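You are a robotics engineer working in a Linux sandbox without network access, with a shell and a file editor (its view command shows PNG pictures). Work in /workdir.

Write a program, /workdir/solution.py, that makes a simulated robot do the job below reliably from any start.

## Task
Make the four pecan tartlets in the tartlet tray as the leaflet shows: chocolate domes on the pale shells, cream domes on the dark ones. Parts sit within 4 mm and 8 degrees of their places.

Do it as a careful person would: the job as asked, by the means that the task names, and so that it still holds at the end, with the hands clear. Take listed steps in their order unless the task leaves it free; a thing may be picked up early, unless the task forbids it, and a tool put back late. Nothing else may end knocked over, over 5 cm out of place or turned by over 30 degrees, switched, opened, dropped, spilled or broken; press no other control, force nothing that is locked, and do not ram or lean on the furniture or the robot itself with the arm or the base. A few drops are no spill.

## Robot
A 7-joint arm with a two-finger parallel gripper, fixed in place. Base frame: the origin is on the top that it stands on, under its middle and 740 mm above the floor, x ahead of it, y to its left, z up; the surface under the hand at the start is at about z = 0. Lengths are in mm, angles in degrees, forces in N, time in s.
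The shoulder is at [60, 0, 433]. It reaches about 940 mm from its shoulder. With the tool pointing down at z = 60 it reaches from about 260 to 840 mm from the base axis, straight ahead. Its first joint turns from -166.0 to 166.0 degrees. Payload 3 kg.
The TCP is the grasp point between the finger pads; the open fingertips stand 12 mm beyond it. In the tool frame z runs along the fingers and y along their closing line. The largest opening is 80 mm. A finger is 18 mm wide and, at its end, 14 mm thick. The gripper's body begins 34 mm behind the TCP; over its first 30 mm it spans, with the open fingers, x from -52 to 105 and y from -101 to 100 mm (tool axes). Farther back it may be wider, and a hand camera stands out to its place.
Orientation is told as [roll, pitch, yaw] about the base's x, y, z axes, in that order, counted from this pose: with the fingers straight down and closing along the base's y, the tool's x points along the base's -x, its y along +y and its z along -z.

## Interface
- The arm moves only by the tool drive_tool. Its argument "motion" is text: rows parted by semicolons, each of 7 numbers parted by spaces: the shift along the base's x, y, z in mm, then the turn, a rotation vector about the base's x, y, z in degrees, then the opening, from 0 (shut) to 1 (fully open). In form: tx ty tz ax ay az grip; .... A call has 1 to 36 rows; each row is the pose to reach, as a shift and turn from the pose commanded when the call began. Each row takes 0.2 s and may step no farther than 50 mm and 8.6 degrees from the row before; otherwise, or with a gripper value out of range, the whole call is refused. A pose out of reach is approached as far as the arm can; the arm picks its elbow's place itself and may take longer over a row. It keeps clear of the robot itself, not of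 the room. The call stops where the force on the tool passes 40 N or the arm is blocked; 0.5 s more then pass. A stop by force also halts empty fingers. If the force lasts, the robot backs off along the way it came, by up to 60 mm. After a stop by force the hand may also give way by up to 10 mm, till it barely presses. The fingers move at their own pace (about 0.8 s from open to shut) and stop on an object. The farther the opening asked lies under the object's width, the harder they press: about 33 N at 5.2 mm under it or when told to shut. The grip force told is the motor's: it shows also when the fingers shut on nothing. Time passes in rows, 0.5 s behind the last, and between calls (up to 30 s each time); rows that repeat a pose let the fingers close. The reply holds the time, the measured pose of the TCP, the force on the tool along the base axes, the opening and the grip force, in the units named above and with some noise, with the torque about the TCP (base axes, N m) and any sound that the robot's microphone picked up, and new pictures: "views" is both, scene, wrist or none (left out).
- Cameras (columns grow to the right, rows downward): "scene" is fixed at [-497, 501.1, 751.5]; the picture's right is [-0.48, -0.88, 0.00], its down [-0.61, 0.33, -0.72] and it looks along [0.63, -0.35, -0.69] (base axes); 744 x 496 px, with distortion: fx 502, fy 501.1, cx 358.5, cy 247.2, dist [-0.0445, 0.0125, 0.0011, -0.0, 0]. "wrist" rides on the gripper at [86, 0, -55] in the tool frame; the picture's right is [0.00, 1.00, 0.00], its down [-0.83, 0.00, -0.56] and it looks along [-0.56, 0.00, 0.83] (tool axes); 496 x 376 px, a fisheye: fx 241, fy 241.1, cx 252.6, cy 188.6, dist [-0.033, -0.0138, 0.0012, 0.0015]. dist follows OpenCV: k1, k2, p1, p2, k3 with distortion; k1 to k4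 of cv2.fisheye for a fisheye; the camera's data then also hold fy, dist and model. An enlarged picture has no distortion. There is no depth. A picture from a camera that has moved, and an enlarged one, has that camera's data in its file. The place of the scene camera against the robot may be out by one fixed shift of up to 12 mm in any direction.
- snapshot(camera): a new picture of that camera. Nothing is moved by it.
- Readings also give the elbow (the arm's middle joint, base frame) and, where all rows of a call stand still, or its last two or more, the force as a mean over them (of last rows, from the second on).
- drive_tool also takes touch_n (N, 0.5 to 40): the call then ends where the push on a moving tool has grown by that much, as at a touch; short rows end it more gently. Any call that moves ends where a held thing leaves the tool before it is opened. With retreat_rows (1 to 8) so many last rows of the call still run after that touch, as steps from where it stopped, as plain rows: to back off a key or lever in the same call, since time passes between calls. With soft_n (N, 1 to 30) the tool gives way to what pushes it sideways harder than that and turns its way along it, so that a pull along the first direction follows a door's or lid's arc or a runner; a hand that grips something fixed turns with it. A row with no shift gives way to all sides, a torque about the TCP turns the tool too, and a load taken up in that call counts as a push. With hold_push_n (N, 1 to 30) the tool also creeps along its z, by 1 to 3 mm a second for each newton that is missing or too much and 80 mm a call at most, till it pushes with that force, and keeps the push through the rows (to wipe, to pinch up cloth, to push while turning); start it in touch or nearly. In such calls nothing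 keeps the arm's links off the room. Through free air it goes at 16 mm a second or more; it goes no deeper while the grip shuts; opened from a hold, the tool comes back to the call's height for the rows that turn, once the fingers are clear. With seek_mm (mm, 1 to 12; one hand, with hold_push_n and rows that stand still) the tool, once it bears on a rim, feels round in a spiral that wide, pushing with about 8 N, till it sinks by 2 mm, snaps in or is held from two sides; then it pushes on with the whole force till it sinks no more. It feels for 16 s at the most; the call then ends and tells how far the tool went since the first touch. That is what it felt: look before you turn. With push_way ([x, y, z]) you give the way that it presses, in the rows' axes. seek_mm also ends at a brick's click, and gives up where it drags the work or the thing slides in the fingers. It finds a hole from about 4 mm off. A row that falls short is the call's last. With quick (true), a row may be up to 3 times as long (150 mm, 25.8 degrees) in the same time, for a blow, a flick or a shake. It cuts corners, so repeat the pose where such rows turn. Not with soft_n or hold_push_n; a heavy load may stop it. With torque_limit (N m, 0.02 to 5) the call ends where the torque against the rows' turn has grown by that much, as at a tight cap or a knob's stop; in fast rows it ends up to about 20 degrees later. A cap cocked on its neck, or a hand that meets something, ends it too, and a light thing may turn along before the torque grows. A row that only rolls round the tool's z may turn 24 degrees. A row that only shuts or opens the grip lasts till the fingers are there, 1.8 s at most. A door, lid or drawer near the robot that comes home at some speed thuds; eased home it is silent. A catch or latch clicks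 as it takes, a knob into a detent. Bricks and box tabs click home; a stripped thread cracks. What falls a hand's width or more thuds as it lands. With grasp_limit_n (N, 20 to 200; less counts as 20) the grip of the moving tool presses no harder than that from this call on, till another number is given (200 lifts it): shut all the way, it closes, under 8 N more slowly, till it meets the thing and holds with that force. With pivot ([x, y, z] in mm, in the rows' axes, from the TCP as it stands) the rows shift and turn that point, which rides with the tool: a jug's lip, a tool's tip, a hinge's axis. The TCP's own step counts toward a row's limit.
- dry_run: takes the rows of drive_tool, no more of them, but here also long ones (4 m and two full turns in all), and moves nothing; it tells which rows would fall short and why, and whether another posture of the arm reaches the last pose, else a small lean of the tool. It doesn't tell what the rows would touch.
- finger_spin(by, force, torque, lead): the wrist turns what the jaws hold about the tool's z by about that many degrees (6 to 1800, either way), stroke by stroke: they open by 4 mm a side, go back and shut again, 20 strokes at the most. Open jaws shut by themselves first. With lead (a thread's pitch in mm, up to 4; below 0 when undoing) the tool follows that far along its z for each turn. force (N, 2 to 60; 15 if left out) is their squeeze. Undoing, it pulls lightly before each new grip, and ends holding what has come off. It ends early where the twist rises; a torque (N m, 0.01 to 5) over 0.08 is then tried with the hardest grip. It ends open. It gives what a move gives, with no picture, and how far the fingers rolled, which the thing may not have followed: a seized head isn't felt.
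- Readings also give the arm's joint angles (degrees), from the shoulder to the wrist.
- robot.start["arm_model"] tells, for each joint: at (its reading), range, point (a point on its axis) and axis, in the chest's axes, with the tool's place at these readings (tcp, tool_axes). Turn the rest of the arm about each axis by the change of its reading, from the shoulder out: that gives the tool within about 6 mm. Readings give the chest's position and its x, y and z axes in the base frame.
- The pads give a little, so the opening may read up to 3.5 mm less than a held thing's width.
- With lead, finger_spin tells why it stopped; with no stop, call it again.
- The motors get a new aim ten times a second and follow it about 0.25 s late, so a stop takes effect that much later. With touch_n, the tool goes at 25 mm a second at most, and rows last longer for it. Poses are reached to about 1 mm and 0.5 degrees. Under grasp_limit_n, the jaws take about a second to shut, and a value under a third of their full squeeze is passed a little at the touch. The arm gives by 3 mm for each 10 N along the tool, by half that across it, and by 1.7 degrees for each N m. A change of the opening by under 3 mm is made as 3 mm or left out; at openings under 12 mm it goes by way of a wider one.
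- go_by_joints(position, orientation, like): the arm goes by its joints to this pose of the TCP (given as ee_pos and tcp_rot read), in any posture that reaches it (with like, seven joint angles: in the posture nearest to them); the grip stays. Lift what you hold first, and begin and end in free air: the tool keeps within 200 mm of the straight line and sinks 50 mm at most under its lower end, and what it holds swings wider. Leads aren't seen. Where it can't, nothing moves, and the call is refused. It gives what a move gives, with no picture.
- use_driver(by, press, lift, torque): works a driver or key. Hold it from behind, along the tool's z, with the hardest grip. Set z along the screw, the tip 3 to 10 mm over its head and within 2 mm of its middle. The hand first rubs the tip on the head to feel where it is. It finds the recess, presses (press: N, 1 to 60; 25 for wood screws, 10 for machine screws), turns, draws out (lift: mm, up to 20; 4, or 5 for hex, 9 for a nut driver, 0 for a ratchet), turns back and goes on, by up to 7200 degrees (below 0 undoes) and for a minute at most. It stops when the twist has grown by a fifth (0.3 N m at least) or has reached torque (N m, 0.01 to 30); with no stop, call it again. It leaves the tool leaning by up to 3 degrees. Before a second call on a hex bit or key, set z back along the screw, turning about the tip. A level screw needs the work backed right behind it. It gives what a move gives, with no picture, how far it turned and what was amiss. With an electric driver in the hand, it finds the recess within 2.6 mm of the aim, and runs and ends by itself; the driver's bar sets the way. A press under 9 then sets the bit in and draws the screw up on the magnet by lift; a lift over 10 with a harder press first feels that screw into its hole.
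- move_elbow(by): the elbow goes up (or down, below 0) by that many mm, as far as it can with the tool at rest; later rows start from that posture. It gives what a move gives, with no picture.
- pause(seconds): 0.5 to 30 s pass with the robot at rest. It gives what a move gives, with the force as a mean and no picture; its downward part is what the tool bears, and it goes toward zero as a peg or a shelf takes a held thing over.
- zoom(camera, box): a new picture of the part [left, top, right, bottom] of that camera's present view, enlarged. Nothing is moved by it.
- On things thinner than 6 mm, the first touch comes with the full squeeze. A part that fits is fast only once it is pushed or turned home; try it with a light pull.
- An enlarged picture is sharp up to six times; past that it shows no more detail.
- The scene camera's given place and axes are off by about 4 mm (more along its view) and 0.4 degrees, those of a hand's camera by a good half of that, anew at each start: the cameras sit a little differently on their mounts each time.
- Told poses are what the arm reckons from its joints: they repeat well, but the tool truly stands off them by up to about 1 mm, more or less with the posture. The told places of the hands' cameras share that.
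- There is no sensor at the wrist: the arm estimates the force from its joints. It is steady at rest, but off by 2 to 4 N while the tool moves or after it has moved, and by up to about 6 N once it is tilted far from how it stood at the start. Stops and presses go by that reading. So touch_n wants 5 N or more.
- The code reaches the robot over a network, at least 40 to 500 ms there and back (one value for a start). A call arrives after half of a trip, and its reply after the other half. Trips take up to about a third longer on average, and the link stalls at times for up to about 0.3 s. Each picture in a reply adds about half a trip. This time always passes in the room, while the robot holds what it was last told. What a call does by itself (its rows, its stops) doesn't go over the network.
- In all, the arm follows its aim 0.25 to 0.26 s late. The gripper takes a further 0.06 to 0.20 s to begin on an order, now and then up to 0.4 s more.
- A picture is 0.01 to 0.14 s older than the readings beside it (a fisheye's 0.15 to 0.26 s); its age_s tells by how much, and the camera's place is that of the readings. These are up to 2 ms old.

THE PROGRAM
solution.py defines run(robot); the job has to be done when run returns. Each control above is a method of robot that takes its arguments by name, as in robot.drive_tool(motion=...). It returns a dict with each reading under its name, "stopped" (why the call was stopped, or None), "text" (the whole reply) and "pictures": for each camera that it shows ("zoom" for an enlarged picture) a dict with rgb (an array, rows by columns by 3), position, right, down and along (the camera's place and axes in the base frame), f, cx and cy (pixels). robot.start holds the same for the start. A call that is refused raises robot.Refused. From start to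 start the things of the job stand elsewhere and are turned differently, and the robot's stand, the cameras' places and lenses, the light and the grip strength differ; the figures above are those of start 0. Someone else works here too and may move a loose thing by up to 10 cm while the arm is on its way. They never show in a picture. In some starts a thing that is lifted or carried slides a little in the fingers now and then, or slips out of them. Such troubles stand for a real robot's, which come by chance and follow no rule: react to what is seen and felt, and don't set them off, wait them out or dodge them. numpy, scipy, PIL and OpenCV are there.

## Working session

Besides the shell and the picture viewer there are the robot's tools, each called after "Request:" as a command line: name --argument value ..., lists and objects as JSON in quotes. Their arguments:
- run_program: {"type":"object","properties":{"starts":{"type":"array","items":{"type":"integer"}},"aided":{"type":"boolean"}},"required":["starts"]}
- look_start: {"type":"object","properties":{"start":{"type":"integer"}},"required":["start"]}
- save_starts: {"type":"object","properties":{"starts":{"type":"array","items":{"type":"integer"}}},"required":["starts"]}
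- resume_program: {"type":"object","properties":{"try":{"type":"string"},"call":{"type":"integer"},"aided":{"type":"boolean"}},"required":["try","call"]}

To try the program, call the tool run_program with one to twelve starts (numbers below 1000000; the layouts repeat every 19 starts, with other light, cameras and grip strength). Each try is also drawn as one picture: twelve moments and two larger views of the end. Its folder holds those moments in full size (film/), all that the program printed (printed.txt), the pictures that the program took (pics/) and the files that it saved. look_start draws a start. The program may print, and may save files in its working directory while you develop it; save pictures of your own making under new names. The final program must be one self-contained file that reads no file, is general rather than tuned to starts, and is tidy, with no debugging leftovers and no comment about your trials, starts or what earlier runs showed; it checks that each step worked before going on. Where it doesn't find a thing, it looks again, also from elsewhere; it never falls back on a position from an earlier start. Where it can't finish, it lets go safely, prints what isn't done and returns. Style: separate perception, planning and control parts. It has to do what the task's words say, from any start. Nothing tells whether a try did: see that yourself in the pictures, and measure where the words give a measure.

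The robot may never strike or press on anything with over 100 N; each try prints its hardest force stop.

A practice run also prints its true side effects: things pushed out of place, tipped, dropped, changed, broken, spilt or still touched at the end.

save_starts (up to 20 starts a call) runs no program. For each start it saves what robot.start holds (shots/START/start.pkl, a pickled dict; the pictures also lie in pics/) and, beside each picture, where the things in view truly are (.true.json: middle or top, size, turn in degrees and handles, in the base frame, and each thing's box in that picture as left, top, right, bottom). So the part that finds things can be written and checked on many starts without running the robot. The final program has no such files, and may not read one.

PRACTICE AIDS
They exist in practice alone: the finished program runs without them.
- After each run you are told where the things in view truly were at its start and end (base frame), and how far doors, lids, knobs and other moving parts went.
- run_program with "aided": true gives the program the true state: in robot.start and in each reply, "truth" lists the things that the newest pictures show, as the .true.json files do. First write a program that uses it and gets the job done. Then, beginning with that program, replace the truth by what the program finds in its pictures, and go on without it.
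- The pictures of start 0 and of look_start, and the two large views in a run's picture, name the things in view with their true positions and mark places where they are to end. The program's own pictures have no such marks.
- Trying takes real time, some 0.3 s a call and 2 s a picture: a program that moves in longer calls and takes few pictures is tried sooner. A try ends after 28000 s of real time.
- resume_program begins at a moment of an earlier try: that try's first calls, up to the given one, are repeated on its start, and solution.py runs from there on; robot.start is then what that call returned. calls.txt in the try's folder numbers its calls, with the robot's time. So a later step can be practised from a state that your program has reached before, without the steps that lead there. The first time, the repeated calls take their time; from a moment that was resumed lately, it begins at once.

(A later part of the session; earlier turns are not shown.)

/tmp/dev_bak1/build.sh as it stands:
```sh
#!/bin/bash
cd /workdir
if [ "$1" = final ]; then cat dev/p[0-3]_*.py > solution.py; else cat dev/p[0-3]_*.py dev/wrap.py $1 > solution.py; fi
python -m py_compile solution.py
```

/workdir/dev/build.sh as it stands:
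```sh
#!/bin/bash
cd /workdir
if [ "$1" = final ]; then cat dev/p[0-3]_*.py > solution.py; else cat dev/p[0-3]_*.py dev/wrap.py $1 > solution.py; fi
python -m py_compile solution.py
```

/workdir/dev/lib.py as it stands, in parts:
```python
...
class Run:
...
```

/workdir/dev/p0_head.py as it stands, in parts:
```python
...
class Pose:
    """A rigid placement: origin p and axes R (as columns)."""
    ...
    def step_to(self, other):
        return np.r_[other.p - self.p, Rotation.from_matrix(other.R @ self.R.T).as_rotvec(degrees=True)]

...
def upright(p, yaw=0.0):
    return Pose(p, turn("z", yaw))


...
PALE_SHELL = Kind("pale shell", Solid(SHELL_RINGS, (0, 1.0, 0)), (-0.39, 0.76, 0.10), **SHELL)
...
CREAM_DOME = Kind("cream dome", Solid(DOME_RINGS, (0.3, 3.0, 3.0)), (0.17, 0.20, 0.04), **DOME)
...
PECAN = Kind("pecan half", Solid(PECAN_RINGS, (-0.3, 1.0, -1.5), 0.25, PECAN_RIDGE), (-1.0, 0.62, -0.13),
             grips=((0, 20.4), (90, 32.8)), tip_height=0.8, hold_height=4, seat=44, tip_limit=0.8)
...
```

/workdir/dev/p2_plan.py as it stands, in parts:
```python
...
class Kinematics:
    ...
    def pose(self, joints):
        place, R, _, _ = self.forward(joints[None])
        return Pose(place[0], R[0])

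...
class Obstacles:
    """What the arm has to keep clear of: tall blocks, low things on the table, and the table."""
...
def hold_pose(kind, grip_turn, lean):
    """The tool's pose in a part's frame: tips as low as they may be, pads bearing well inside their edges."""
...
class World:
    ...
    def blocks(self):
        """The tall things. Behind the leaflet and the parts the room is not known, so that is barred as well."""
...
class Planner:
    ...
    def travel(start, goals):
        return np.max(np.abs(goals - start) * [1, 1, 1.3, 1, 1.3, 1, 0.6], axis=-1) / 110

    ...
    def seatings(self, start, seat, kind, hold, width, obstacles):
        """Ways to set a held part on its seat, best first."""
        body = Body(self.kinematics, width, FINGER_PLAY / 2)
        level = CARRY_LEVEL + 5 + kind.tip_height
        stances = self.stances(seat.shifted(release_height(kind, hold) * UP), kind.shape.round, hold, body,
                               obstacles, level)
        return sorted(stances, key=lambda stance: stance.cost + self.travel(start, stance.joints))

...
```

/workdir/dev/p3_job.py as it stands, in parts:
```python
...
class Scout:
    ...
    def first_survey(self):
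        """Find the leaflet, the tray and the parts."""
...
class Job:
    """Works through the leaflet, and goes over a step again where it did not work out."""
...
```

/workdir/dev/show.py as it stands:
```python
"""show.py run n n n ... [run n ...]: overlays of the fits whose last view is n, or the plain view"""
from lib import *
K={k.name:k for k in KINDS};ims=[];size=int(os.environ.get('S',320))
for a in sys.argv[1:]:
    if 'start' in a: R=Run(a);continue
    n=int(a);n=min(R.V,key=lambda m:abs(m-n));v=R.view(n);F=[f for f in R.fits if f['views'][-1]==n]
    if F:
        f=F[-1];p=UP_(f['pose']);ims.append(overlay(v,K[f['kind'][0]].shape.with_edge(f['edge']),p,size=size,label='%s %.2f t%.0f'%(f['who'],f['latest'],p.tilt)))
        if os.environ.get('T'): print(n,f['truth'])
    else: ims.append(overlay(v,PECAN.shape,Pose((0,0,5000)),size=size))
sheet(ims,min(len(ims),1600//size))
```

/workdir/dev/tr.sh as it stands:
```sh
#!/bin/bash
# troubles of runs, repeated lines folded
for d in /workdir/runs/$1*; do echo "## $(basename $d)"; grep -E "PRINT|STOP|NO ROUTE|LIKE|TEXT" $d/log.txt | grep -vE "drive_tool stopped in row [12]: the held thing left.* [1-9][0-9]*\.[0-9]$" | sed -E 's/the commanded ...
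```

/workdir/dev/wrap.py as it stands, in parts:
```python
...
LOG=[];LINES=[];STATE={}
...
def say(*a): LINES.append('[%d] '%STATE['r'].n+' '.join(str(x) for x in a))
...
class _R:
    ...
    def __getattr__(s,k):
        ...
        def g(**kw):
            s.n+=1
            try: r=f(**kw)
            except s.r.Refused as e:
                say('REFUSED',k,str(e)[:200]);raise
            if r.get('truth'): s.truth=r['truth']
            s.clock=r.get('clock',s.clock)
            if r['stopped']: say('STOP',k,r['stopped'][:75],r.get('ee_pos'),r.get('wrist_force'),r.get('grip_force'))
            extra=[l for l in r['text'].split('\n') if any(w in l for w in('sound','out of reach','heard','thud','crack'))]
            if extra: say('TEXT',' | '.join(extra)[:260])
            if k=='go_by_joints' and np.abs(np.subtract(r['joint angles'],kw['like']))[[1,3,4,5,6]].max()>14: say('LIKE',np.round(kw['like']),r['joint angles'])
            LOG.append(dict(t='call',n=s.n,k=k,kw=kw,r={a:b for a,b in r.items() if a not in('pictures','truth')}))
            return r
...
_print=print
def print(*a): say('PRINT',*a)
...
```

Request:
run_program --starts '[10,11,12,13,14,16,17,18]' --aided true

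```text
start 10: the program ran to its end; ended at 755 s after 625 calls; force stops 0; side effects: none; picture: runs/029_start10/film.png
truly, at the start (base frame, mm): tartlet tray middle [441.0, -290.0, 8.0], turned 0.0 degrees; plain tartlet shell middle [696.0, -25.0, 10.0], turned -49.0 degrees; pecan filling disc middle [614.0, -405.0, 8.0], turned -11.0 degrees; chocolate dome middle [448.0, -117.0, 9.0], turned 1.0 degrees; pecan half middle [250.0, -188.0, 19.0], turned -175.0 degrees; cocoa tartlet shell middle [777.0, -415.0, 10.0], turned 77.0 degrees; pecan filling disc middle [690.0, -226.0, 14.0], turned -140.0 degrees; bourbon cream dome middle [296.0, -336.0, 13.0], turned -167.0 degrees; pecan half middle [175.0, -188.0, 19.0], turned 177.0 degrees; cocoa tartlet shell middle [796.0, -296.0, 16.0], turned 126.0 degrees; pecan filling disc middle [593.0, -299.0, 14.0], turned 72.0 degrees; bourbon cream dome middle [160.0, -396.0, 9.0], turned 153.0 degrees; pecan half middle [100.0, -189.0, 19.0], turned -175.0 degrees; plain tartlet shell middle [597.0, -72.0, 10.0], turned 48.0 degrees; pecan filling disc middle [625.0, -508.0, 8.0], turned -132.0 degrees; chocolate dome middle [44.0, -420.0, 9.0], turned 32.0 degrees
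truly, at the end (base frame, mm): tartlet tray middle [441.0, -290.0, 8.0], turned 0.0 degrees; plain tartlet shell middle [487.0, -234.0, 17.0], turned -56.0 degrees; pecan filling disc middle [396.0, -324.0, 19.0], turned -88.0 degrees; chocolate dome middle [397.0, -322.0, 35.0], turned 25.0 degrees; pecan half middle [396.0, -234.0, 49.0], turned 179.0 degrees; cocoa tartlet shell middle [397.0, -233.0, 17.0], turned -65.0 degrees; pecan filling disc middle [486.0, -324.0, 19.0], turned 163.0 degrees; bourbon cream dome middle [397.0, -234.0, 35.0], turned -107.0 degrees; pecan half middle [395.0, -323.0, 49.0], turned 180.0 degrees; cocoa tartlet shell middle [486.0, -323.0, 17.0], turned -160.0 degrees; pecan filling disc middle [397.0, -233.0, 19.0], turned 41.0 degrees; bourbon cream dome middle [485.0, -323.0, 35.0], turned -117.0 degrees; pecan half middle [487.0, -234.0, 49.0], turned 180.0 degrees; plain tartlet shell middle [396.0, -324.0, 17.0], turned -58.0 degrees; pecan filling disc middle [487.0, -234.0, 19.0], turned -1.0 degrees; chocolate dome middle [487.0, -233.0, 35.0], turned 93.0 degrees
TRUE 1.4 1.0 0.0 1.0 | 1.4 1.0 0.0 0.0 | 1.0 1.4 2.2 1.4 | 0.0y1 1.0y0 1.4y0 -
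calls 625 real 438 cpu 47 layers [4, 4, 4, 4] troubles 1

start 11: the program ran to its end; ended at 859 s after 762 calls; force stops 0; side effects: none; picture: runs/029_start11/film.png
truly, at the start (base frame, mm): tartlet tray middle [302.0, 135.0, 8.0], turned -97.0 degrees; plain tartlet shell middle [98.0, 446.0, 10.0], turned -25.0 degrees; pecan filling disc middle [358.0, 547.0, 13.0], turned -41.0 degrees; chocolate dome middle [359.0, -47.0, 14.0], turned -164.0 degrees; pecan half middle [215.0, -58.0, 19.0], turned -86.0 degrees; cocoa tartlet shell middle [416.0, 330.0, 10.0], turned 147.0 degrees; pecan filling disc middle [266.0, 610.0, 12.0], turned -9.0 degrees; bourbon cream dome middle [392.0, -161.0, 9.0], turned 40.0 degrees; pecan half middle [215.0, -133.0, 19.0], turned -94.0 degrees; cocoa tartlet shell middle [411.0, 430.0, 10.0], turned -126.0 degrees; pecan filling disc middle [119.0, 244.0, 8.0], turned -150.0 degrees; bourbon cream dome middle [251.0, -398.0, 9.0], turned -126.0 degrees; pecan half middle [215.0, -207.0, 19.0], turned -86.0 degrees; plain tartlet shell middle [244.0, 487.0, 16.0], turned 66.0 degrees; pecan filling disc middle [280.0, 338.0, 14.0], turned -169.0 degrees; chocolate dome middle [306.0, -191.0, 15.0], turned -1.0 degrees
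truly, at the end (base frame, mm): tartlet tray middle [302.0, 135.0, 8.0], turned -97.0 degrees; plain tartlet shell middle [353.0, 83.0, 17.0], turned 51.0 degrees; pecan filling disc middle [354.0, 84.0, 19.0], turned -152.0 degrees; chocolate dome middle [274.0, 181.0, 35.0], turned 118.0 degrees; pecan half middle [262.0, 94.0, 49.0], turned -97.0 degrees; cocoa tartlet shell middle [263.0, 94.0, 17.0], turned 102.0 degrees; pecan filling disc middle [363.0, 172.0, 19.0], turned -162.0 degrees; bourbon cream dome middle [363.0, 173.0, 35.0], turned 6.0 degrees; pecan half middle [273.0, 183.0, 49.0], turned -97.0 degrees; cocoa tartlet shell middle [363.0, 173.0, 17.0], turned -129.0 degrees; pecan filling disc middle [273.0, 185.0, 19.0], turned -159.0 degrees; bourbon cream dome middle [263.0, 94.0, 35.0], turned -112.0 degrees; pecan half middle [353.0, 85.0, 49.0], turned 83.0 degrees; plain tartlet shell middle [273.0, 185.0, 17.0], turned 26.0 degrees; pecan filling disc middle [264.0, 94.0, 19.0], turned 88.0 degrees; chocolate dome middle [353.0, 84.0, 35.0], turned 23.0 degrees
TRUE 0.2 1.0 1.4 0.5 | 0.8 2.0 1.4 1.3 | 0.2 1.0 2.8 0.5 | 18.0y0 1.7y0 1.1y0 0.9y0
calls 762 real 520 cpu 66 layers [4, 4, 4, 4] troubles 7

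start 12: the program ran to its end; ended at 782 s after 669 calls; force stops 0; side effects: none; picture: runs/029_start12/film.png
truly, at the start (base frame, mm): tartlet tray middle [272.0, 176.0, 8.0], turned -89.0 degrees; plain tartlet shell middle [254.0, 410.0, 16.0], turned 5.0 degrees; pecan filling disc middle [363.0, 462.0, 12.0], turned 167.0 degrees; chocolate dome middle [381.0, 22.0, 9.0], turned -14.0 degrees; pecan half middle [215.0, -8.0, 19.0], turned -86.0 degrees; cocoa tartlet shell middle [253.0, 324.0, 16.0], turned -97.0 degrees; pecan filling disc middle [300.0, 644.0, 14.0], turned -92.0 degrees; bourbon cream dome middle [399.0, -194.0, 9.0], turned 4.0 degrees; pecan half middle [215.0, -83.0, 19.0], turned -94.0 degrees; cocoa tartlet shell middle [22.0, 381.0, 10.0], turned 52.0 degrees; pecan filling disc middle [128.0, 252.0, 8.0], turned -93.0 degrees; bourbon cream dome middle [306.0, 2.0, 15.0], turned -104.0 degrees; pecan half middle [215.0, -157.0, 19.0], turned -86.0 degrees; plain tartlet shell middle [396.0, 323.0, 10.0], turned 174.0 degrees; pecan filling disc middle [447.0, 446.0, 8.0], turned -108.0 degrees; chocolate dome middle [242.0, -347.0, 9.0], turned 20.0 degrees
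truly, at the end (base frame, mm): tartlet tray middle [272.0, 176.0, 8.0], turned -89.0 degrees; plain tartlet shell middle [237.0, 222.0, 17.0], turned 21.0 degrees; pecan filling disc middle [238.0, 130.0, 19.0], turned 169.0 degrees; chocolate dome middle [237.0, 220.0, 35.0], turned 9.0 degrees; pecan half middle [237.0, 219.0, 49.0], turned -89.0 degrees; cocoa tartlet shell middle [238.0, 130.0, 17.0], turned -39.0 degrees; pecan filling disc middle [328.0, 132.0, 19.0], turned -25.0 degrees; bourbon cream dome middle [326.0, 221.0, 35.0], turned 82.0 degrees; pecan half middle [238.0, 130.0, 49.0], turned -90.0 degrees; cocoa tartlet shell middle [327.0, 222.0, 17.0], turned 43.0 degrees; pecan filling disc middle [237.0, 221.0, 19.0], turned -103.0 degrees; bourbon cream dome middle [238.0, 130.0, 35.0], turned -95.0 degrees; pecan half middle [327.0, 220.0, 49.0], turned 90.0 degrees; plain tartlet shell middle [328.0, 132.0, 17.0], turned 84.0 degrees; pecan filling disc middle [326.0, 222.0, 19.0], turned -43.0 degrees; chocolate dome middle [328.0, 131.0, 35.0], turned 158.0 degrees
TRUE 0.2 0.8 1.6 0.9 | 1.2 0.8 0.6 0.9 | 1.5 1.3 0.5 0.9 | 2.0y1 - 1.4y0 0.9y0
calls 669 real 461 cpu 53 layers [4, 4, 4, 4] troubles 2

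start 13: the program ran to its end; ended at 856 s after 600 calls; force stops 0; side effects: none; picture: runs/029_start13/film.png
truly, at the start (base frame, mm): tartlet tray middle [347.0, -21.0, 8.0], turned -140.0 degrees; plain tartlet shell middle [588.0, 358.0, 15.0], turned -35.0 degrees; pecan filling disc middle [718.0, 371.0, 8.0], turned -28.0 degrees; chocolate dome middle [126.0, -397.0, 12.0], turned -48.0 degrees; pecan half middle [182.0, -122.0, 19.0], turned -131.0 degrees; cocoa tartlet shell middle [534.0, 239.0, 16.0], turned -118.0 degrees; pecan filling disc middle [481.0, 69.0, 14.0], turned -81.0 degrees; bourbon cream dome middle [284.0, -165.0, 15.0], turned 90.0 degrees; pecan half middle [129.0, -175.0, 19.0], turned -139.0 degrees; cocoa tartlet shell middle [412.0, 164.0, 16.0], turned 37.0 degrees; pecan filling disc middle [588.0, 29.0, 8.0], turned 165.0 degrees; bourbon cream dome middle [290.0, -277.0, 9.0], turned 99.0 degrees; plain tartlet shell middle [708.0, 99.0, 10.0], turned 47.0 degrees; pecan filling disc middle [658.0, 237.0, 14.0], turned 133.0 degrees; chocolate dome middle [36.0, -466.0, 9.0], turned -155.0 degrees; leaflet middle [508.0, -265.0, 133.0], turned -134.0 degrees
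truly, at the end (base frame, mm): tartlet tray middle [347.0, -21.0, 8.0], turned -140.0 degrees; plain tartlet shell middle [359.0, 34.0, 17.0], turned 21.0 degrees; pecan filling disc middle [418.0, -35.0, 19.0], turned 23.0 degrees; chocolate dome middle [347.0, -91.0, 35.0], turned 145.0 degrees; pecan half middle [289.0, -24.0, 49.0], turned -140.0 degrees; cocoa tartlet shell middle [417.0, -35.0, 17.0], turned -134.0 degrees; pecan filling disc middle [290.0, -24.0, 19.0], turned 78.0 degrees; bourbon cream dome middle [291.0, -24.0, 35.0], turned 108.0 degrees; pecan half middle [348.0, -93.0, 49.0], turned -140.0 degrees; cocoa tartlet shell middle [289.0, -24.0, 17.0], turned -61.0 degrees; pecan filling disc middle [349.0, -92.0, 19.0], turned 175.0 degrees; bourbon cream dome middle [418.0, -34.0, 35.0], turned -148.0 degrees; pecan half middle [358.0, 35.0, 49.0], turned 40.0 degrees; plain tartlet shell middle [348.0, -93.0, 17.0], turned -54.0 degrees; pecan filling disc middle [359.0, 35.0, 19.0], turned -123.0 degrees; chocolate dome middle [358.0, 36.0, 35.0], turned 85.0 degrees
TRUE 0.5 0.6 0.6 1.7 | 0.5 1.0 1.2 0.7 | 1.1 2.4 2.6 0.3 | 18.1y0 0.6y0 1.9y0 1.7y0
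calls 600 real 474 cpu 51 layers [4, 4, 4, 4] troubles 0

start 14: the program ran to its end; ended at 829 s after 705 calls; force stops 2, the hardest at 40 N; side effects: none; picture: runs/029_start14/film.png
truly, at the start (base frame, mm): tartlet tray middle [328.0, 3.0, 8.0], turned -141.0 degrees; plain tartlet shell middle [591.0, 395.0, 16.0], turned 143.0 degrees; pecan filling disc middle [646.0, 127.0, 8.0], turned -57.0 degrees; chocolate dome middle [126.0, -389.0, 13.0], turned -110.0 degrees; pecan half middle [182.0, -122.0, 19.0], turned -131.0 degrees; cocoa tartlet shell middle [535.0, -24.0, 10.0], turned 143.0 degrees; pecan filling disc middle [347.0, 351.0, 8.0], turned 113.0 degrees; pecan half middle [129.0, -175.0, 19.0], turned -139.0 degrees; cocoa tartlet shell middle [317.0, 225.0, 13.0], turned -68.0 degrees; pecan filling disc middle [645.0, 320.0, 14.0], turned 74.0 degrees; pecan half middle [76.0, -228.0, 19.0], turned -131.0 degrees; plain tartlet shell middle [552.0, 304.0, 16.0], turned 131.0 degrees; pecan filling disc middle [525.0, 208.0, 14.0], turned 134.0 degrees; chocolate dome middle [341.0, -246.0, 9.0], turned 68.0 degrees; shell board middle [520.0, 253.0, 3.0], turned -138.0 degrees
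truly, at the end (base frame, mm): tartlet tray middle [328.0, 3.0, 8.0], turned -141.0 degrees; plain tartlet shell middle [341.0, 56.0, 17.0], turned 38.0 degrees; pecan filling disc middle [328.0, -70.0, 19.0], turned -99.0 degrees; chocolate dome middle [340.0, 57.0, 35.0], turned 92.0 degrees; pecan half middle [271.0, 0.0, 49.0], turned -141.0 degrees; cocoa tartlet shell middle [271.0, 1.0, 17.0], turned -85.0 degrees; pecan filling disc middle [342.0, 55.0, 19.0], turned -148.0 degrees; bourbon cream dome middle [398.0, -13.0, 35.0], turned -7.0 degrees; pecan half middle [328.0, -71.0, 49.0], turned -141.0 degrees; cocoa tartlet shell middle [398.0, -13.0, 17.0], turned 10.0 degrees; pecan filling disc middle [397.0, -14.0, 19.0], turned 146.0 degrees; bourbon cream dome middle [272.0, 0.0, 35.0], turned 117.0 degrees; pecan half middle [340.0, 57.0, 49.0], turned 39.0 degrees; plain tartlet shell middle [327.0, -70.0, 17.0], turned 81.0 degrees; pecan filling disc middle [271.0, 0.0, 19.0], turned -52.0 degrees; chocolate dome middle [328.0, -70.0, 35.0], turned -164.0 degrees
TRUE 0.8 1.7 1.8 0.6 | 2.2 1.2 2.8 1.3 | 0.8 1.2 1.7 1.2 | - 2.2y0 1.7y0 1.3y0
calls 705 real 501 cpu 56 layers [4, 4, 4, 4] troubles 3

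start 16: the program ran to its end; ended at 845 s after 809 calls; force stops 0; side effects: none; picture: runs/029_start16/film.png
truly, at the start (base frame, mm): tartlet tray middle [232.0, 123.0, 8.0], turned -87.0 degrees; plain tartlet shell middle [279.0, 280.0, 16.0], turned 178.0 degrees; pecan filling disc middle [149.0, 546.0, 11.0], turned -17.0 degrees; chocolate dome middle [360.0, -28.0, 12.0], turned 167.0 degrees; pecan half middle [202.0, -69.0, 19.0], turned -88.0 degrees; cocoa tartlet shell middle [215.0, 459.0, 16.0], turned 26.0 degrees; pecan filling disc middle [47.0, 573.0, 8.0], turned -153.0 degrees; bourbon cream dome middle [429.0, 9.0, 9.0], turned 17.0 degrees; pecan half middle [200.0, -144.0, 19.0], turned -96.0 degrees; cocoa tartlet shell middle [108.0, 374.0, 10.0], turned 101.0 degrees; pecan filling disc middle [432.0, 536.0, 8.0], turned 153.0 degrees; bourbon cream dome middle [262.0, -375.0, 12.0], turned 166.0 degrees; pecan half middle [198.0, -218.0, 19.0], turned -88.0 degrees; plain tartlet shell middle [432.0, 657.0, 10.0], turned -102.0 degrees; pecan filling disc middle [429.0, 163.0, 8.0], turned 36.0 degrees; chocolate dome middle [439.0, -178.0, 9.0], turned 118.0 degrees
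truly, at the end (base frame, mm): tartlet tray middle [232.0, 123.0, 8.0], turned -87.0 degrees; plain tartlet shell middle [195.0, 166.0, 17.0], turned -123.0 degrees; pecan filling disc middle [195.0, 166.0, 19.0], turned 2.0 degrees; chocolate dome middle [196.0, 166.0, 35.0], turned 122.0 degrees; pecan half middle [195.0, 167.0, 49.0], turned -88.0 degrees; cocoa tartlet shell middle [199.0, 77.0, 17.0], turned 99.0 degrees; pecan filling disc middle [286.0, 171.0, 19.0], turned 51.0 degrees; bourbon cream dome middle [286.0, 170.0, 35.0], turned -17.0 degrees; pecan half middle [286.0, 170.0, 49.0], turned -87.0 degrees; cocoa tartlet shell middle [286.0, 170.0, 17.0], turned 86.0 degrees; pecan filling disc middle [200.0, 77.0, 19.0], turned -108.0 degrees; bourbon cream dome middle [262.0, -375.0, 12.0], turned 166.0 degrees; pecan half middle [291.0, 80.0, 49.0], turned -87.0 degrees; plain tartlet shell middle [291.0, 80.0, 17.0], turned 36.0 degrees; pecan filling disc middle [290.0, 81.0, 19.0], turned -164.0 degrees; chocolate dome middle [291.0, 81.0, 35.0], turned -68.0 degrees
TRUE 1.0 1.2 0.7 1.6 | 0.5 0.3 0.7 0.8 | 1.0 0.7 0.3 - | 1.0y0 1.2y0 1.1y1 -
calls 809 real 521 cpu 64 layers [4, 4, 4, 2] troubles 14

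start 17: the program ran to its end; ended at 1207 s after 756 calls; force stops 0; side effects: none; picture: runs/029_start17/film.png
truly, at the start (base frame, mm): tartlet tray middle [222.0, 132.0, 8.0], turned -93.0 degrees; plain tartlet shell middle [12.0, 403.0, 10.0], turned 37.0 degrees; pecan filling disc middle [242.0, 554.0, 14.0], turned 144.0 degrees; chocolate dome middle [255.0, -17.0, 15.0], turned -44.0 degrees; pecan half middle [196.0, -52.0, 19.0], turned -82.0 degrees; cocoa tartlet shell middle [54.0, 519.0, 10.0], turned -42.0 degrees; pecan filling disc middle [368.0, 420.0, 11.0], turned -133.0 degrees; bourbon cream dome middle [399.0, -91.0, 9.0], turned 122.0 degrees; pecan half middle [201.0, -126.0, 19.0], turned -90.0 degrees; cocoa tartlet shell middle [439.0, 571.0, 10.0], turned 77.0 degrees; pecan filling disc middle [360.0, 692.0, 8.0], turned 166.0 degrees; bourbon cream dome middle [434.0, -208.0, 9.0], turned 43.0 degrees; pecan half middle [206.0, -201.0, 19.0], turned -82.0 degrees; plain tartlet shell middle [258.0, 437.0, 16.0], turned -139.0 degrees; pecan filling disc middle [357.0, 290.0, 13.0], turned -144.0 degrees; pecan half middle [211.0, -275.0, 19.0], turned -90.0 degrees
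truly, at the end (base frame, mm): tartlet tray middle [222.0, 132.0, 8.0], turned -93.0 degrees; plain tartlet shell middle [275.0, 84.0, 17.0], turned -102.0 degrees; pecan filling disc middle [189.0, 179.0, 19.0], turned 76.0 degrees; chocolate dome middle [190.0, 179.0, 35.0], turned -28.0 degrees; pecan half middle [189.0, 179.0, 49.0], turned -92.0 degrees; cocoa tartlet shell middle [186.0, 89.0, 17.0], turned -87.0 degrees; pecan filling disc middle [187.0, 90.0, 19.0], turned 47.0 degrees; bourbon cream dome middle [259.0, 438.0, 15.0], turned -90.0 degrees; pecan half middle [279.0, 174.0, 49.0], turned -93.0 degrees; cocoa tartlet shell middle [280.0, 176.0, 17.0], turned -42.0 degrees; pecan filling disc middle [276.0, 85.0, 19.0], turned 98.0 degrees; bourbon cream dome middle [279.0, 174.0, 35.0], turned -114.0 degrees; pecan half middle [206.0, -201.0, 19.0], turned -82.0 degrees; plain tartlet shell middle [190.0, 179.0, 17.0], turned 174.0 degrees; pecan filling disc middle [279.0, 176.0, 19.0], turned -103.0 degrees; chocolate dome middle [126.0, -373.0, 9.0], turned -118.0 degrees
TRUE 2.0 0.6 0.5 0.3 | 2.4 1.0 1.4 1.7 | 1.3 - 0.5 - | 1.3y0 - 1.4y0 -
calls 756 real 613 cpu 60 layers [4, 2, 4, 2] troubles 21

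start 18: the program ran to its end; ended at 1001 s after 628 calls; force stops 0; side effects: none; picture: runs/029_start18/film.png
truly, at the start (base frame, mm): tartlet tray middle [363.0, -52.0, 8.0], turned -134.0 degrees; plain tartlet shell middle [627.0, 40.0, 10.0], turned -175.0 degrees; pecan filling disc middle [705.0, 402.0, 8.0], turned -162.0 degrees; chocolate dome middle [251.0, -266.0, 13.0], turned 1.0 degrees; pecan half middle [182.0, -122.0, 19.0], turned -131.0 degrees; cocoa tartlet shell middle [395.0, 314.0, 10.0], turned 81.0 degrees; pecan filling disc middle [711.0, 207.0, 13.0], turned 1.0 degrees; bourbon cream dome middle [209.0, -354.0, 9.0], turned -88.0 degrees; pecan half middle [129.0, -175.0, 19.0], turned -139.0 degrees; cocoa tartlet shell middle [269.0, 86.0, 10.0], turned -16.0 degrees; pecan filling disc middle [510.0, 202.0, 14.0], turned 25.0 degrees; bourbon cream dome middle [-99.0, -348.0, 9.0], turned -123.0 degrees; pecan half middle [76.0, -228.0, 19.0], turned -131.0 degrees; plain tartlet shell middle [604.0, 345.0, 16.0], turned 149.0 degrees; pecan filling disc middle [551.0, -14.0, 8.0], turned 22.0 degrees; chocolate dome middle [69.0, -339.0, 15.0], turned 163.0 degrees
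truly, at the end (base frame, mm): tartlet tray middle [363.0, -52.0, 8.0], turned -134.0 degrees; plain tartlet shell middle [370.0, 4.0, 17.0], turned -130.0 degrees; pecan filling disc middle [434.0, -58.0, 19.0], turned -153.0 degrees; chocolate dome middle [368.0, 4.0, 35.0], turned -85.0 degrees; pecan half middle [306.0, -61.0, 49.0], turned -133.0 degrees; cocoa tartlet shell middle [434.0, -58.0, 17.0], turned 67.0 degrees; pecan filling disc middle [373.0, -124.0, 19.0], turned 21.0 degrees; bourbon cream dome middle [308.0, -62.0, 35.0], turned 77.0 degrees; pecan half middle [370.0, 4.0, 49.0], turned -134.0 degrees; cocoa tartlet shell middle [308.0, -62.0, 17.0], turned -30.0 degrees; pecan filling disc middle [370.0, 4.0, 19.0], turned -20.0 degrees; bourbon cream dome middle [432.0, -57.0, 35.0], turned -69.0 degrees; pecan half middle [372.0, -123.0, 49.0], turned -133.0 degrees; plain tartlet shell middle [372.0, -124.0, 17.0], turned 53.0 degrees; pecan filling disc middle [308.0, -61.0, 19.0], turned 160.0 degrees; chocolate dome middle [372.0, -122.0, 35.0], turned -36.0 degrees
TRUE 0.8 0.7 0.2 1.4 | 0.8 1.2 0.2 0.8 | 3.0 1.3 1.8 1.4 | - 0.3y1 0.2y0 1.3y1
calls 628 real 511 cpu 47 layers [4, 4, 4, 4] troubles 0
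```

```bash
cd /workdir; dev/tr.sh 029 150 14
```

```text
## 029_start10
[79] PRINT a pale shell is not where it was seen
## 029_start11
[225] PRINT a filling disc is not where it was seen
[344] STOP drive_tool stopped in row 7: the force on the tool changed by as much as was asked; th [392.7, -160.1, 19.4] [0.4, 1.9, 2.0] 0.2
[344] PRINT the fingers met something at a cream dome
[416] PRINT a chocolate dome sits 3.6 mm and 2 degrees off its place
[452] PRINT a chocolate dome is not where it was seen
[508] PRINT a chocolate dome sits 3.1 mm and 1 degrees off its place
[545] PRINT a cream dome is not where it was seen (+1)
[580] LIKE [ 30.  32.   0. 157.   0.  -8.  97.] [28.6, 32.1, 5.3, 156.2, 18.8, -9.0, 81.1]
[730] LIKE [  2.  32.  -1. 157.  -0.  -9. -25.] [3.7, 32.6, -7.4, 156.2, -23.1, -8.9, -6.6]
## 029_start12
[61] STOP drive_tool stopped in row 5: the held thing left the tool; [394.8, 322.6, 60.9] [0.2, -1.0, -1.4] 0.1
[63] PRINT a pale shell slipped out of the fingers
[619] PRINT a pecan half sits 5.2 mm and 5 degrees off its place
## 029_start13

## 029_start14
[163] LIKE [ 60.  31.  -8. 158.  22.  -8.  85.] [60.1, 31.6, -5.1, 156.4, 35.8, -7.7, 73.2]
[323] LIKE [  -2.   31.    0.  159.    0.   -9. -161.] [-0.6, 30.9, -4.9, 158.4, -14.8, -9.8, -149.0]
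[362] PRINT a cream dome slipped out of the fingers
[505] LIKE [ -3.  31.   0. 158.  -0. -10.   4.] [-4.8, 31.8, 8.1, 157.3, 26.2, -9.7, -17.8]
[634] STOP drive_tool stopped in row 4: the force on the tool passed its limit at 40 N (the readi [15.3, -260.7, 29.0] [-1.4, 0.9, 1.1] 0.0
[634] PRINT the fingers met something at a pecan half
[649] STOP drive_tool stopped in row 5: the force on the tool passed its limit at 40 N (the readi [15.3, -262.1, 28.9] [-1.5, 1.7, -1.8] 0.0
[649] PRINT the fingers met something at a pecan half
## 029_start16
[44] PRINT a pale shell is not where it was seen
[112] STOP go_by_joints the held thing left the tool; [205.9, 314.6, 68.3] [0.5, -0.5, 1.2] 0.1
[117] PRINT a dark shell slipped out of the fingers
[225] STOP drive_tool stopped in row 7: the held thing left the tool; [433.5, 656.2, 64.2] [1.8, 0.6, 1.2] 0.2
[227] PRINT a pale shell slipped out of the fingers
[286] STOP drive_tool stopped in row 6: the held thing left the tool; [431.1, 161.9, 63.6] [1.6, -1.4, -0.7] 0.0
[288] PRINT a filling disc slipped out of the fingers
[523] PRINT found no way for the arm (+8)
[809] PRINT not done at the well (45, -34): cream dome, pecan half
## 029_start17
[193] PRINT a filling disc slipped out of the fingers
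[391] PRINT found no way for the arm
[396] LIKE [  16.   37.   -3.  145. -141.  -11. -149.] [14.6, 38.1, 2.7, 142.3, -157.8, -10.7, -128.4]
[412] PRINT found no way for the arm (+1)
[434] LIKE [  16.   37.   -2.  145. -142.  -11. -147.] [14.1, 38.1, 3.3, 142.1, -159.2, -10.9, -126.7]
[450] PRINT found no way for the arm (+1)
[472] LIKE [  16.   37.   -3.  145. -141.  -11. -148.] [14.6, 38.0, 1.4, 142.7, -153.0, -11.1, -134.1]
[487] PRINT found no way for the arm (+1)
[509] LIKE [  16.   37.   -2.  145. -141.  -11. -148.] [14.3, 38.0, 2.5, 142.4, -156.4, -11.1, -130.4]
[525] PRINT found no way for the arm (+1)
[590] PRINT a chocolate dome is not where it was seen (+8)
[756] PRINT not done at the well (45, 56): chocolate dome, pecan half
[756] PRINT not done at the well (45, -34): cream dome, pecan half
## 029_start18
[421] LIKE [ -33.   31.    8.  159.   -0.   -9. -103.] [-32.4, 31.4, 3.2, 158.3, -17.7, -8.9, -88.5]
```

```bash
cd /workdir; python - <<'E'
import glob,re,collections
D=collections.defaultdict(list)
for f in sorted(glob.glob('runs/029_*/log.txt')):
    k=None
    for l in open(f):
        m=re.search(r'== grasps (.*?) \[.* w ([0-9.]+)',l)
        if m:k=m.group(1)+' '+m.group(2)
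        if 'GRIP' in l: D[k].append((float(l.split('/')[-1]),len(l.split())-3,' '.join(l.split()[3:])))
for k in D:
    F=[x[0] for x in D[k]];print(k,len(F),'max F',sorted(F)[-4:],'rounds',collections.Counter(x[1] for x in D[k]).most_common(),'worst:',max(D[k])[2])
E
```

```text
dark shell 57 17 max F [2.1, 2.2, 2.7, 2.7] rounds [(2, 11), (1, 5), (3, 1)] worst: 56.1>56.0/0.5 55.4>55.6/1.0 54.0>55.0/2.7
pale shell 57 18 max F [2.1, 2.2, 2.4, 2.4] rounds [(2, 11), (1, 7)] worst: 56.4>56.3/1.1 55.7>55.9/2.4
filling disc 47.3 34 max F [2.5, 2.6, 3.1, 3.3] rounds [(1, 26), (2, 8)] worst: 46.9>47.0/1.0 45.4>46.0/3.3
cream dome 42 16 max F [2.3, 2.5, 3.0, 3.9] rounds [(1, 11), (2, 5)] worst: 41.4>41.5/0.7 39.8>40.6/3.9
chocolate dome 42 17 max F [2.5, 2.5, 2.6, 2.8] rounds [(1, 17)] worst: 40.9>41.5/2.8
pecan half 20.4 13 max F [2.4, 3.3, 3.8, 4.1] rounds [(1, 9), (2, 4)] worst: 20.1>20.0/0.2 18.4>19.2/4.1
pecan half 32.8 17 max F [3.1, 3.4, 3.6, 4.0] rounds [(2, 12), (1, 5)] worst: 32.4>32.2/1.0 30.6>31.2/4.0
```

```bash
cd /workdir; L(){ awk -F'[][]' -v a=$2 -v b=$3 '$2>=a && $2<=b' runs/029_start$1/log.txt | cut -c1-${4:-165} | grep -v "^\[[0-9]*\] tray" | uniq | head -${5:-14}; }; echo 16; L 16 515 526 200 8; echo 17; L 17 378 452 200 22; echo 14; L 14 622 680 230 18
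```

```text
16
[519] REFUSED go_by_joints it found no way there; nothing moved
[521] REFUSED go_by_joints it found no way there; nothing moved
[523] REFUSED go_by_joints it found no way there; nothing moved
[523] PRINT found no way for the arm
[524] watch_load 1 sup 0.93/0.93 at [260.4  44.9  42.3] tilt 11.7 d 0.3/0.2 err [0.6 1.  0.2] T 10  F0.9
[524] seatings [200.5  76.8  26. ] 20 [-10  43  33 151 131 -14 -99] cost 1.3
[525] REFUSED go_by_joints it found no way there; nothing moved
[526] REFUSED go_by_joints it found no way there; nothing moved
17
[378] REFUSED go_by_joints it found no way there; nothing moved
[385] REFUSED go_by_joints it found no way there; nothing moved
[391] REFUSED go_by_joints it found no way there; nothing moved
[391] PRINT found no way for the arm
[392] watch_load 1 sup 0.85/0.85 at [268.7  87.8  44.9] tilt 18.3 d 0.4/0.8 err [-0.   1.1  0.5] T 16  F1.7
[392] seatings [185.3  89.5  26. ] 6 [  13   41   -1  148 -150  -12 -195] cost 2.0
[396] LIKE [  16.   37.   -3.  145. -141.  -11. -149.] [14.6, 38.1, 2.7, 142.3, -157.8, -10.7, -128.4]
[397] REFUSED go_by_joints it found no way there; nothing moved
[402] REFUSED go_by_joints it found no way there; nothing moved
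[409] REFUSED go_by_joints it found no way there; nothing moved
[410] REFUSED go_by_joints it found no way there; nothing moved
[411] REFUSED go_by_joints it found no way there; nothing moved
[412] REFUSED go_by_joints it found no way there; nothing moved
[412] PRINT found no way for the arm
[413] watch_load 1 sup 0.92/0.92 at [268.4  41.7  42.8] tilt 13.1 d 0.4/0.4 err [ 0.3  0.9 -0.4] T 10  F1.3
[413] seatings [185.3  89.5  26. ] 6 [   0   42   31  152  131  -13 -100] cost 1.2
[414] REFUSED go_by_joints it found no way there; nothing moved
[415] REFUSED go_by_joints it found no way there; nothing moved
[416] REFUSED go_by_joints it found no way there; nothing moved
[417] REFUSED go_by_joints it found no way there; nothing moved
[423] REFUSED go_by_joints it found no way there; nothing moved
[429] REFUSED go_by_joints it found no way there; nothing moved
14
[626] locate 1 sup 1.00/1.00 at [  15.3 -262.3    8.9] tilt 2.4 d 5.2/12.3 err [ 0.5 -1.4  2.9] T 0 dyaw -0.1 
[626] == grasps pecan half [  15. -262.    6.] 82 [-123   29   15  155    1   22 -163] lean 28 w 20.4 cost 4.5
[631] locate 2 sup 0.96/0.91 at [  14.4 -262.2    6.7] tilt 2.6 d 1.1/2.7 err [-0.3 -1.1  0.7] T 0 dyaw -0.7 
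[633] locate 3 sup 0.93/0.88 at [  14.1 -262.1    6.7] tilt 3.3 d 0.8/3.3 err [-0.6 -1.   0.7] T 0 dyaw -0.9 
[634] STOP drive_tool stopped in row 4: the force on the tool passed its limit at 40 N (the readi [15.3, -260.7, 29.0] [-1.4, 0.9, 1.1] 0.0
[634] PRINT the fingers met something at a pecan half
[643] locate 1 sup 1.00/1.00 at [  15.4 -262.3    6.9] tilt 3.5 d 1.4/3.5 err [ 0.7 -1.4  0.9] T 0 dyaw -0.3 
[643] == grasps pecan half [  15. -262.    6.] 82 [-108   29    4  152   19   29    2] lean 32 w 20.4 cost 4.5
[646] locate 2 sup 1.00/1.00 at [  15.  -262.2    6.8] tilt 2.8 d 0.9/2.8 err [ 0.3 -1.1  0.8] T 0 dyaw -0.2 
[648] locate 3 sup 1.00/1.00 at [  15.  -262.2    6.8] tilt 3.1 d 0.8/3.1 err [ 0.2 -1.1  0.8] T 0 dyaw -0.1 
[649] STOP drive_tool stopped in row 5: the force on the tool passed its limit at 40 N (the readi [15.3, -262.1, 28.9] [-1.5, 1.7, -1.8] 0.0
[649] PRINT the fingers met something at a pecan half
[658] locate 1 sup 1.00/1.00 at [  15.4 -261.6    6.2] tilt 1.0 d 1.8/1.2 
[658] == grasps pecan half [  15. -262.    6.] 81 [ -88   28  -12  156  -68   14 -173] lean 22 w 32.8 cost 4.5
[663] locate 2 sup 0.83/0.62 at [  15.3 -262.2    6.7] tilt 0.9 d 0.9/1.0 
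[665] locate 3 sup 0.75/0.56 at [  15.4 -262.2    6.8] tilt 1.2 d 0.8/1.2 
[671] GRIP True 32.0>32.2/1.3
[673] watch_load 1 sup 1.00/1.00 at [  15.2 -262.3   41.3] tilt 0.6 d 0.2/0.5 F1.0
```

```bash
cd /workdir/dev; python - <<'E'
from lib import *
R=Run('029_start14')
for e in R.log:
    if e['t']=='call' and e['n'] in (632,634,649): print(e['n'],e['kw'].get('motion','')[-60:],e['r']['text'].replace('\n',' | ')[:760],'\n')
E
S=400 python show.py 029_start14 625 633 648 665
```

```text
632 .4300; -1.2667 0.2014 -20.4794 -0.0521 -0.0713 0.0162 0.4300 clock: 747.6 | ee_pos: [15.0, -261.3, 38.5] | tcp_rot: [0.1, -28.0, 53.8] | wrist_force: [-1.2, 0.9, 0.6] | ft_torque: [-0.14, -0.09, 0.02] | gripper_width: 34.4 | grip_force: 0.1 | joint angles: [-122.8, 34.3, 13.8, 153.9, -0.2, 19.6, -163.2] | elbow: [-55.9, -215.8, 648.8] | joints allow a turn about the tool's z of: [330.0, -80.0] | chest position: [-0.1, 0.1, 433.0] | chest axes: [[1.0, 0.0, 0.0], [0.0, 1.0, 0.0], [0.0, 0.0, 1.0]] 

634 .4300; -0.0675 0.2530 -16.8794 -0.0521 -0.0713 0.0162 0.4300 clock: 749.2 | ee_pos: [15.3, -260.7, 29.0] | tcp_rot: [0.1, -28.0, 53.8] | wrist_force: [-1.4, 0.9, 1.1] | ft_torque: [-0.28, -0.24, -0.01] | gripper_width: 34.3 | grip_force: 0.0 | joint angles: [-122.3, 36.3, 13.1, 153.1, -0.6, 18.3, -163.1] | elbow: [-59.0, -223.1, 640.0] | joints allow a turn about the tool's z of: [330.0, -80.0] | chest position: [-0.1, 0.1, 433.0] | chest axes: [[1.0, 0.0, 0.0], [0.0, 1.0, 0.0], [0.0, 0.0, 1.0]] | stops so far: 1, the hardest at 40 N | stopped in row 4: the force on the tool passed its limit at 40 N (the readings are from after the stop); the commanded pose is now the measured one 

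649 .4300; -0.4244 -0.6092 -15.6541 0.1308 0.0093 -0.0725 0.4300 clock: 767.8 | ee_pos: [15.3, -262.1, 28.9] | tcp_rot: [0.3, 31.8, -126.1] | wrist_force: [-1.5, 1.7, -1.8] | ft_torque: [-0.19, -0.28, -0.11] | gripper_width: 34.7 | grip_force: 0.0 | joint angles: [-107.5, 35.8, 4.1, 149.8, 22.3, 25.9, -0.2] | elbow: [-10.0, -242.0, 641.0] | joints allow a turn about the tool's z of: [140.0, -260.0] | chest position: [-0.1, 0.1, 433.0] | chest axes: [[1.0, 0.0, 0.0], [0.0, 1.0, 0.0], [0.0, 0.0, 1.0]] | stops so far: 2, the hardest at 40 N | stopped in row 5: the force on the tool passed its limit at 40 N (the readings are from after the stop); the commanded pose is now the measured one 
```

View /tmp/a.png

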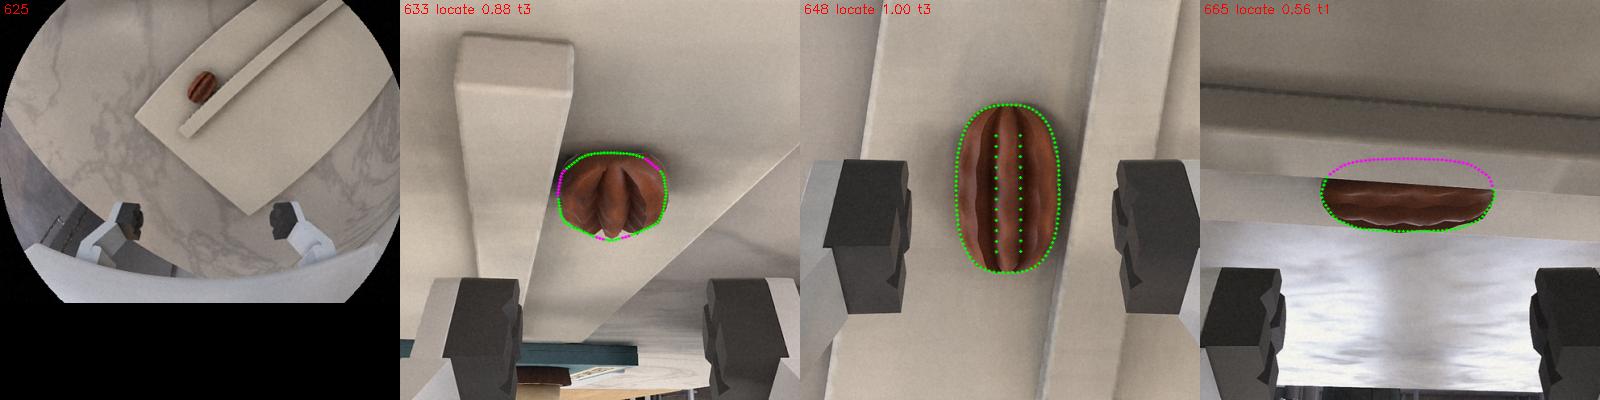

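```bash
cd /workdir; grep -c . runs/029_start16/calls.txt; sed -n '505,512p' runs/029_start16/calls.txt | cut -c1-260; grep -c REFUSED runs/02[79]_*/log.txt | grep -v ":0" | tr '\n' ' '; grep -B12 -m1 REFUSED runs/029_start16/log.txt | cut -c1-170 | tail -8
```

```text
695
505 618.2 s go_by_joints
506 618.4 s zoom
507 621.5 s go_by_joints
508 621.8 s zoom
509 624.4 s zoom
510 626.7 s zoom
511 629.2 s zoom
512 631.9 s zoom
runs/027_start2/log.txt:1 runs/027_start3/log.txt:1 runs/027_start5/log.txt:1 runs/029_start16/log.txt:114 runs/029_start17/log.txt:55 [130] locate 2 sup 0.97/0.95 at [214.9 459.2   7. ] tilt 0.6 d 1.3/0.6 err [-0.1  0.3  0.5] T 0  
[132] locate 3 sup 0.96/0.98 at [214.9 458.9   7. ] tilt 0.8 d 1.1/0.8 err [-0.2  0.   0.5] T 0  
[143] GRIP True 56.4>56.2/1.0 55.6>55.8/2.2
[145] watch_load 1 sup 0.95/0.95 at [215.4 459.5  41.8] tilt 1.0 d 1.1/0.8 err [ 0.4 -0.3  0.3] T 0  F2.0
[145] seatings [200.3  76.7   7.5] 12 [  10   35   -6  156 -127   -5  -50] cost 1.7
[150] watch_load 1 sup 0.98/0.98 at [201.   76.7  41.9] tilt 1.0 d 0.5/0.2 err [ 0.8 -0.3  0.4] T 0  F1.5
[151] tray sup 0.99 share 0.31 [231.8 122.7   0.2] -87.5
[157] REFUSED go_by_joints it found no way there; nothing moved
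```

```bash
cd /workdir; python - <<'E'
s=open('dev/wrap.py').read()
s=s.replace("say('REFUSED',k,str(e)[:200]);raise","say('REFUSED',k,str(e)[:30],np.round(kw.get('position',0)),np.round(kw.get('like',0)));LOG.append(dict(t='refused',n=s.n,kw=kw,joints=STATE['job'].arm.joints));raise")
s=s.replace("if r['stopped']: say","if r.get('stopped'): say")
open('dev/wrap.py','w').write(s)
E
cat > dev/x_ref.py <<'E'

def _work(self):
    S,M,A,W,H=self.scout,self.mover,self.arm,self.world,self.handler
    S.first_survey();rng=np.random.default_rng(0);texts=[];n=0;bad=0
    while n<90:
        seat=Pose((rng.uniform(182,215),rng.uniform(-40,180),rng.choice([26,44,7.5])));kind={26:CREAM_DOME,44:PECAN,7.5:PALE_SHELL}[seat.p[2]]
        lean=rng.choice([0,8,15,22,28,35,-32,-42]);hold=hold_pose(kind,0,lean);seat=upright(seat.p,rng.uniform(0,360))
        st=M.planner.seatings(A.joints,seat,kind,hold,kind.grips[0][1],Obstacles(W.blocks(),[]))
        if not st: continue
        g=st[rng.integers(len(st))];n+=1;k=len(M.refused)
        try: M.travel(g.joints)
        except Trouble as t: _print(t);continue
        if len(M.refused)>k:
            step=A.pose.step_to(M.refused[-1]);bad+=1
            r=A.robot.dry_run(motion=' '.join('%.2f'%x for x in step)+' 1');texts.append(r['text']);LOG[-2]['dry']=r['text']
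    _print('refused',bad,'of',n)
    for t in texts[:3]: _print(t[:420])
Job.work=_work
E
dev/build.sh dev/x_ref.py
```

```text
(no output)
```

Request:
run_program --starts '[16]' --aided true

```text
start 16: the program ran to its end; ended at 782 s after 554 calls; force stops 0; side effects: none; picture: runs/030_start16/film.png
truly, at the start (base frame, mm): tartlet tray middle [232.0, 123.0, 8.0], turned -87.0 degrees; plain tartlet shell middle [279.0, 280.0, 16.0], turned 178.0 degrees; pecan filling disc middle [149.0, 546.0, 11.0], turned -17.0 degrees; chocolate dome middle [360.0, -28.0, 12.0], turned 167.0 degrees; pecan half middle [202.0, -69.0, 19.0], turned -88.0 degrees; cocoa tartlet shell middle [215.0, 459.0, 16.0], turned 26.0 degrees; pecan filling disc middle [47.0, 573.0, 8.0], turned -153.0 degrees; bourbon cream dome middle [429.0, 9.0, 9.0], turned 17.0 degrees; pecan half middle [200.0, -144.0, 19.0], turned -96.0 degrees; cocoa tartlet shell middle [108.0, 374.0, 10.0], turned 101.0 degrees; pecan filling disc middle [432.0, 536.0, 8.0], turned 153.0 degrees; bourbon cream dome middle [262.0, -375.0, 12.0], turned 166.0 degrees; pecan half middle [198.0, -218.0, 19.0], turned -88.0 degrees; plain tartlet shell middle [432.0, 657.0, 10.0], turned -102.0 degrees; pecan filling disc middle [429.0, 163.0, 8.0], turned 36.0 degrees; chocolate dome middle [439.0, -178.0, 9.0], turned 118.0 degrees
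truly, at the end (base frame, mm): tartlet tray middle [232.0, 123.0, 8.0], turned -87.0 degrees; plain tartlet shell middle [279.0, 280.0, 16.0], turned 178.0 degrees; pecan filling disc middle [149.0, 546.0, 11.0], turned -17.0 degrees; chocolate dome middle [360.0, -28.0, 12.0], turned 167.0 degrees; pecan half middle [202.0, -69.0, 19.0], turned -88.0 degrees; cocoa tartlet shell middle [215.0, 459.0, 16.0], turned 26.0 degrees; pecan filling disc middle [47.0, 573.0, 8.0], turned -153.0 degrees; bourbon cream dome middle [429.0, 9.0, 9.0], turned 17.0 degrees; pecan half middle [200.0, -144.0, 19.0], turned -96.0 degrees; cocoa tartlet shell middle [108.0, 374.0, 10.0], turned 101.0 degrees; pecan filling disc middle [432.0, 536.0, 8.0], turned 153.0 degrees; bourbon cream dome middle [262.0, -375.0, 12.0], turned 166.0 degrees; pecan half middle [198.0, -218.0, 19.0], turned -88.0 degrees; plain tartlet shell middle [432.0, 657.0, 10.0], turned -102.0 degrees; pecan filling disc middle [429.0, 163.0, 8.0], turned 36.0 degrees; chocolate dome middle [439.0, -178.0, 9.0], turned 118.0 degrees
refused 10 of 90
would fall short: row 1 (row 1: the arm would meet the robot's body; short by 38.0 mm and 47.0 degrees; no clear posture reaches the last pose from here; it does with the tool turned by [-11.0, 7.0, 8.0] degrees about the base axes)
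would fall short: row 1 (row 1: the arm would meet the robot's body; short by 17.0 mm and 5.0 degrees; no clear posture reaches the last pose from here; it does with the tool turned by [-6.0, 12.0, 7.0] degrees about the base axes)
would fall short: row 1 (row 1: the arm would meet the robot's body; short by 6.0 mm and 8.0 degrees; no clear posture reaches the last pose from here; it does with the tool turned by [-8.0, 12.0, 6.0] degrees about the base axes)
TRUE - - - - | - - - - | - - - - | - - - -
calls 554 real 249 cpu 24 layers [0, 0, 0, 0] troubles 0
```

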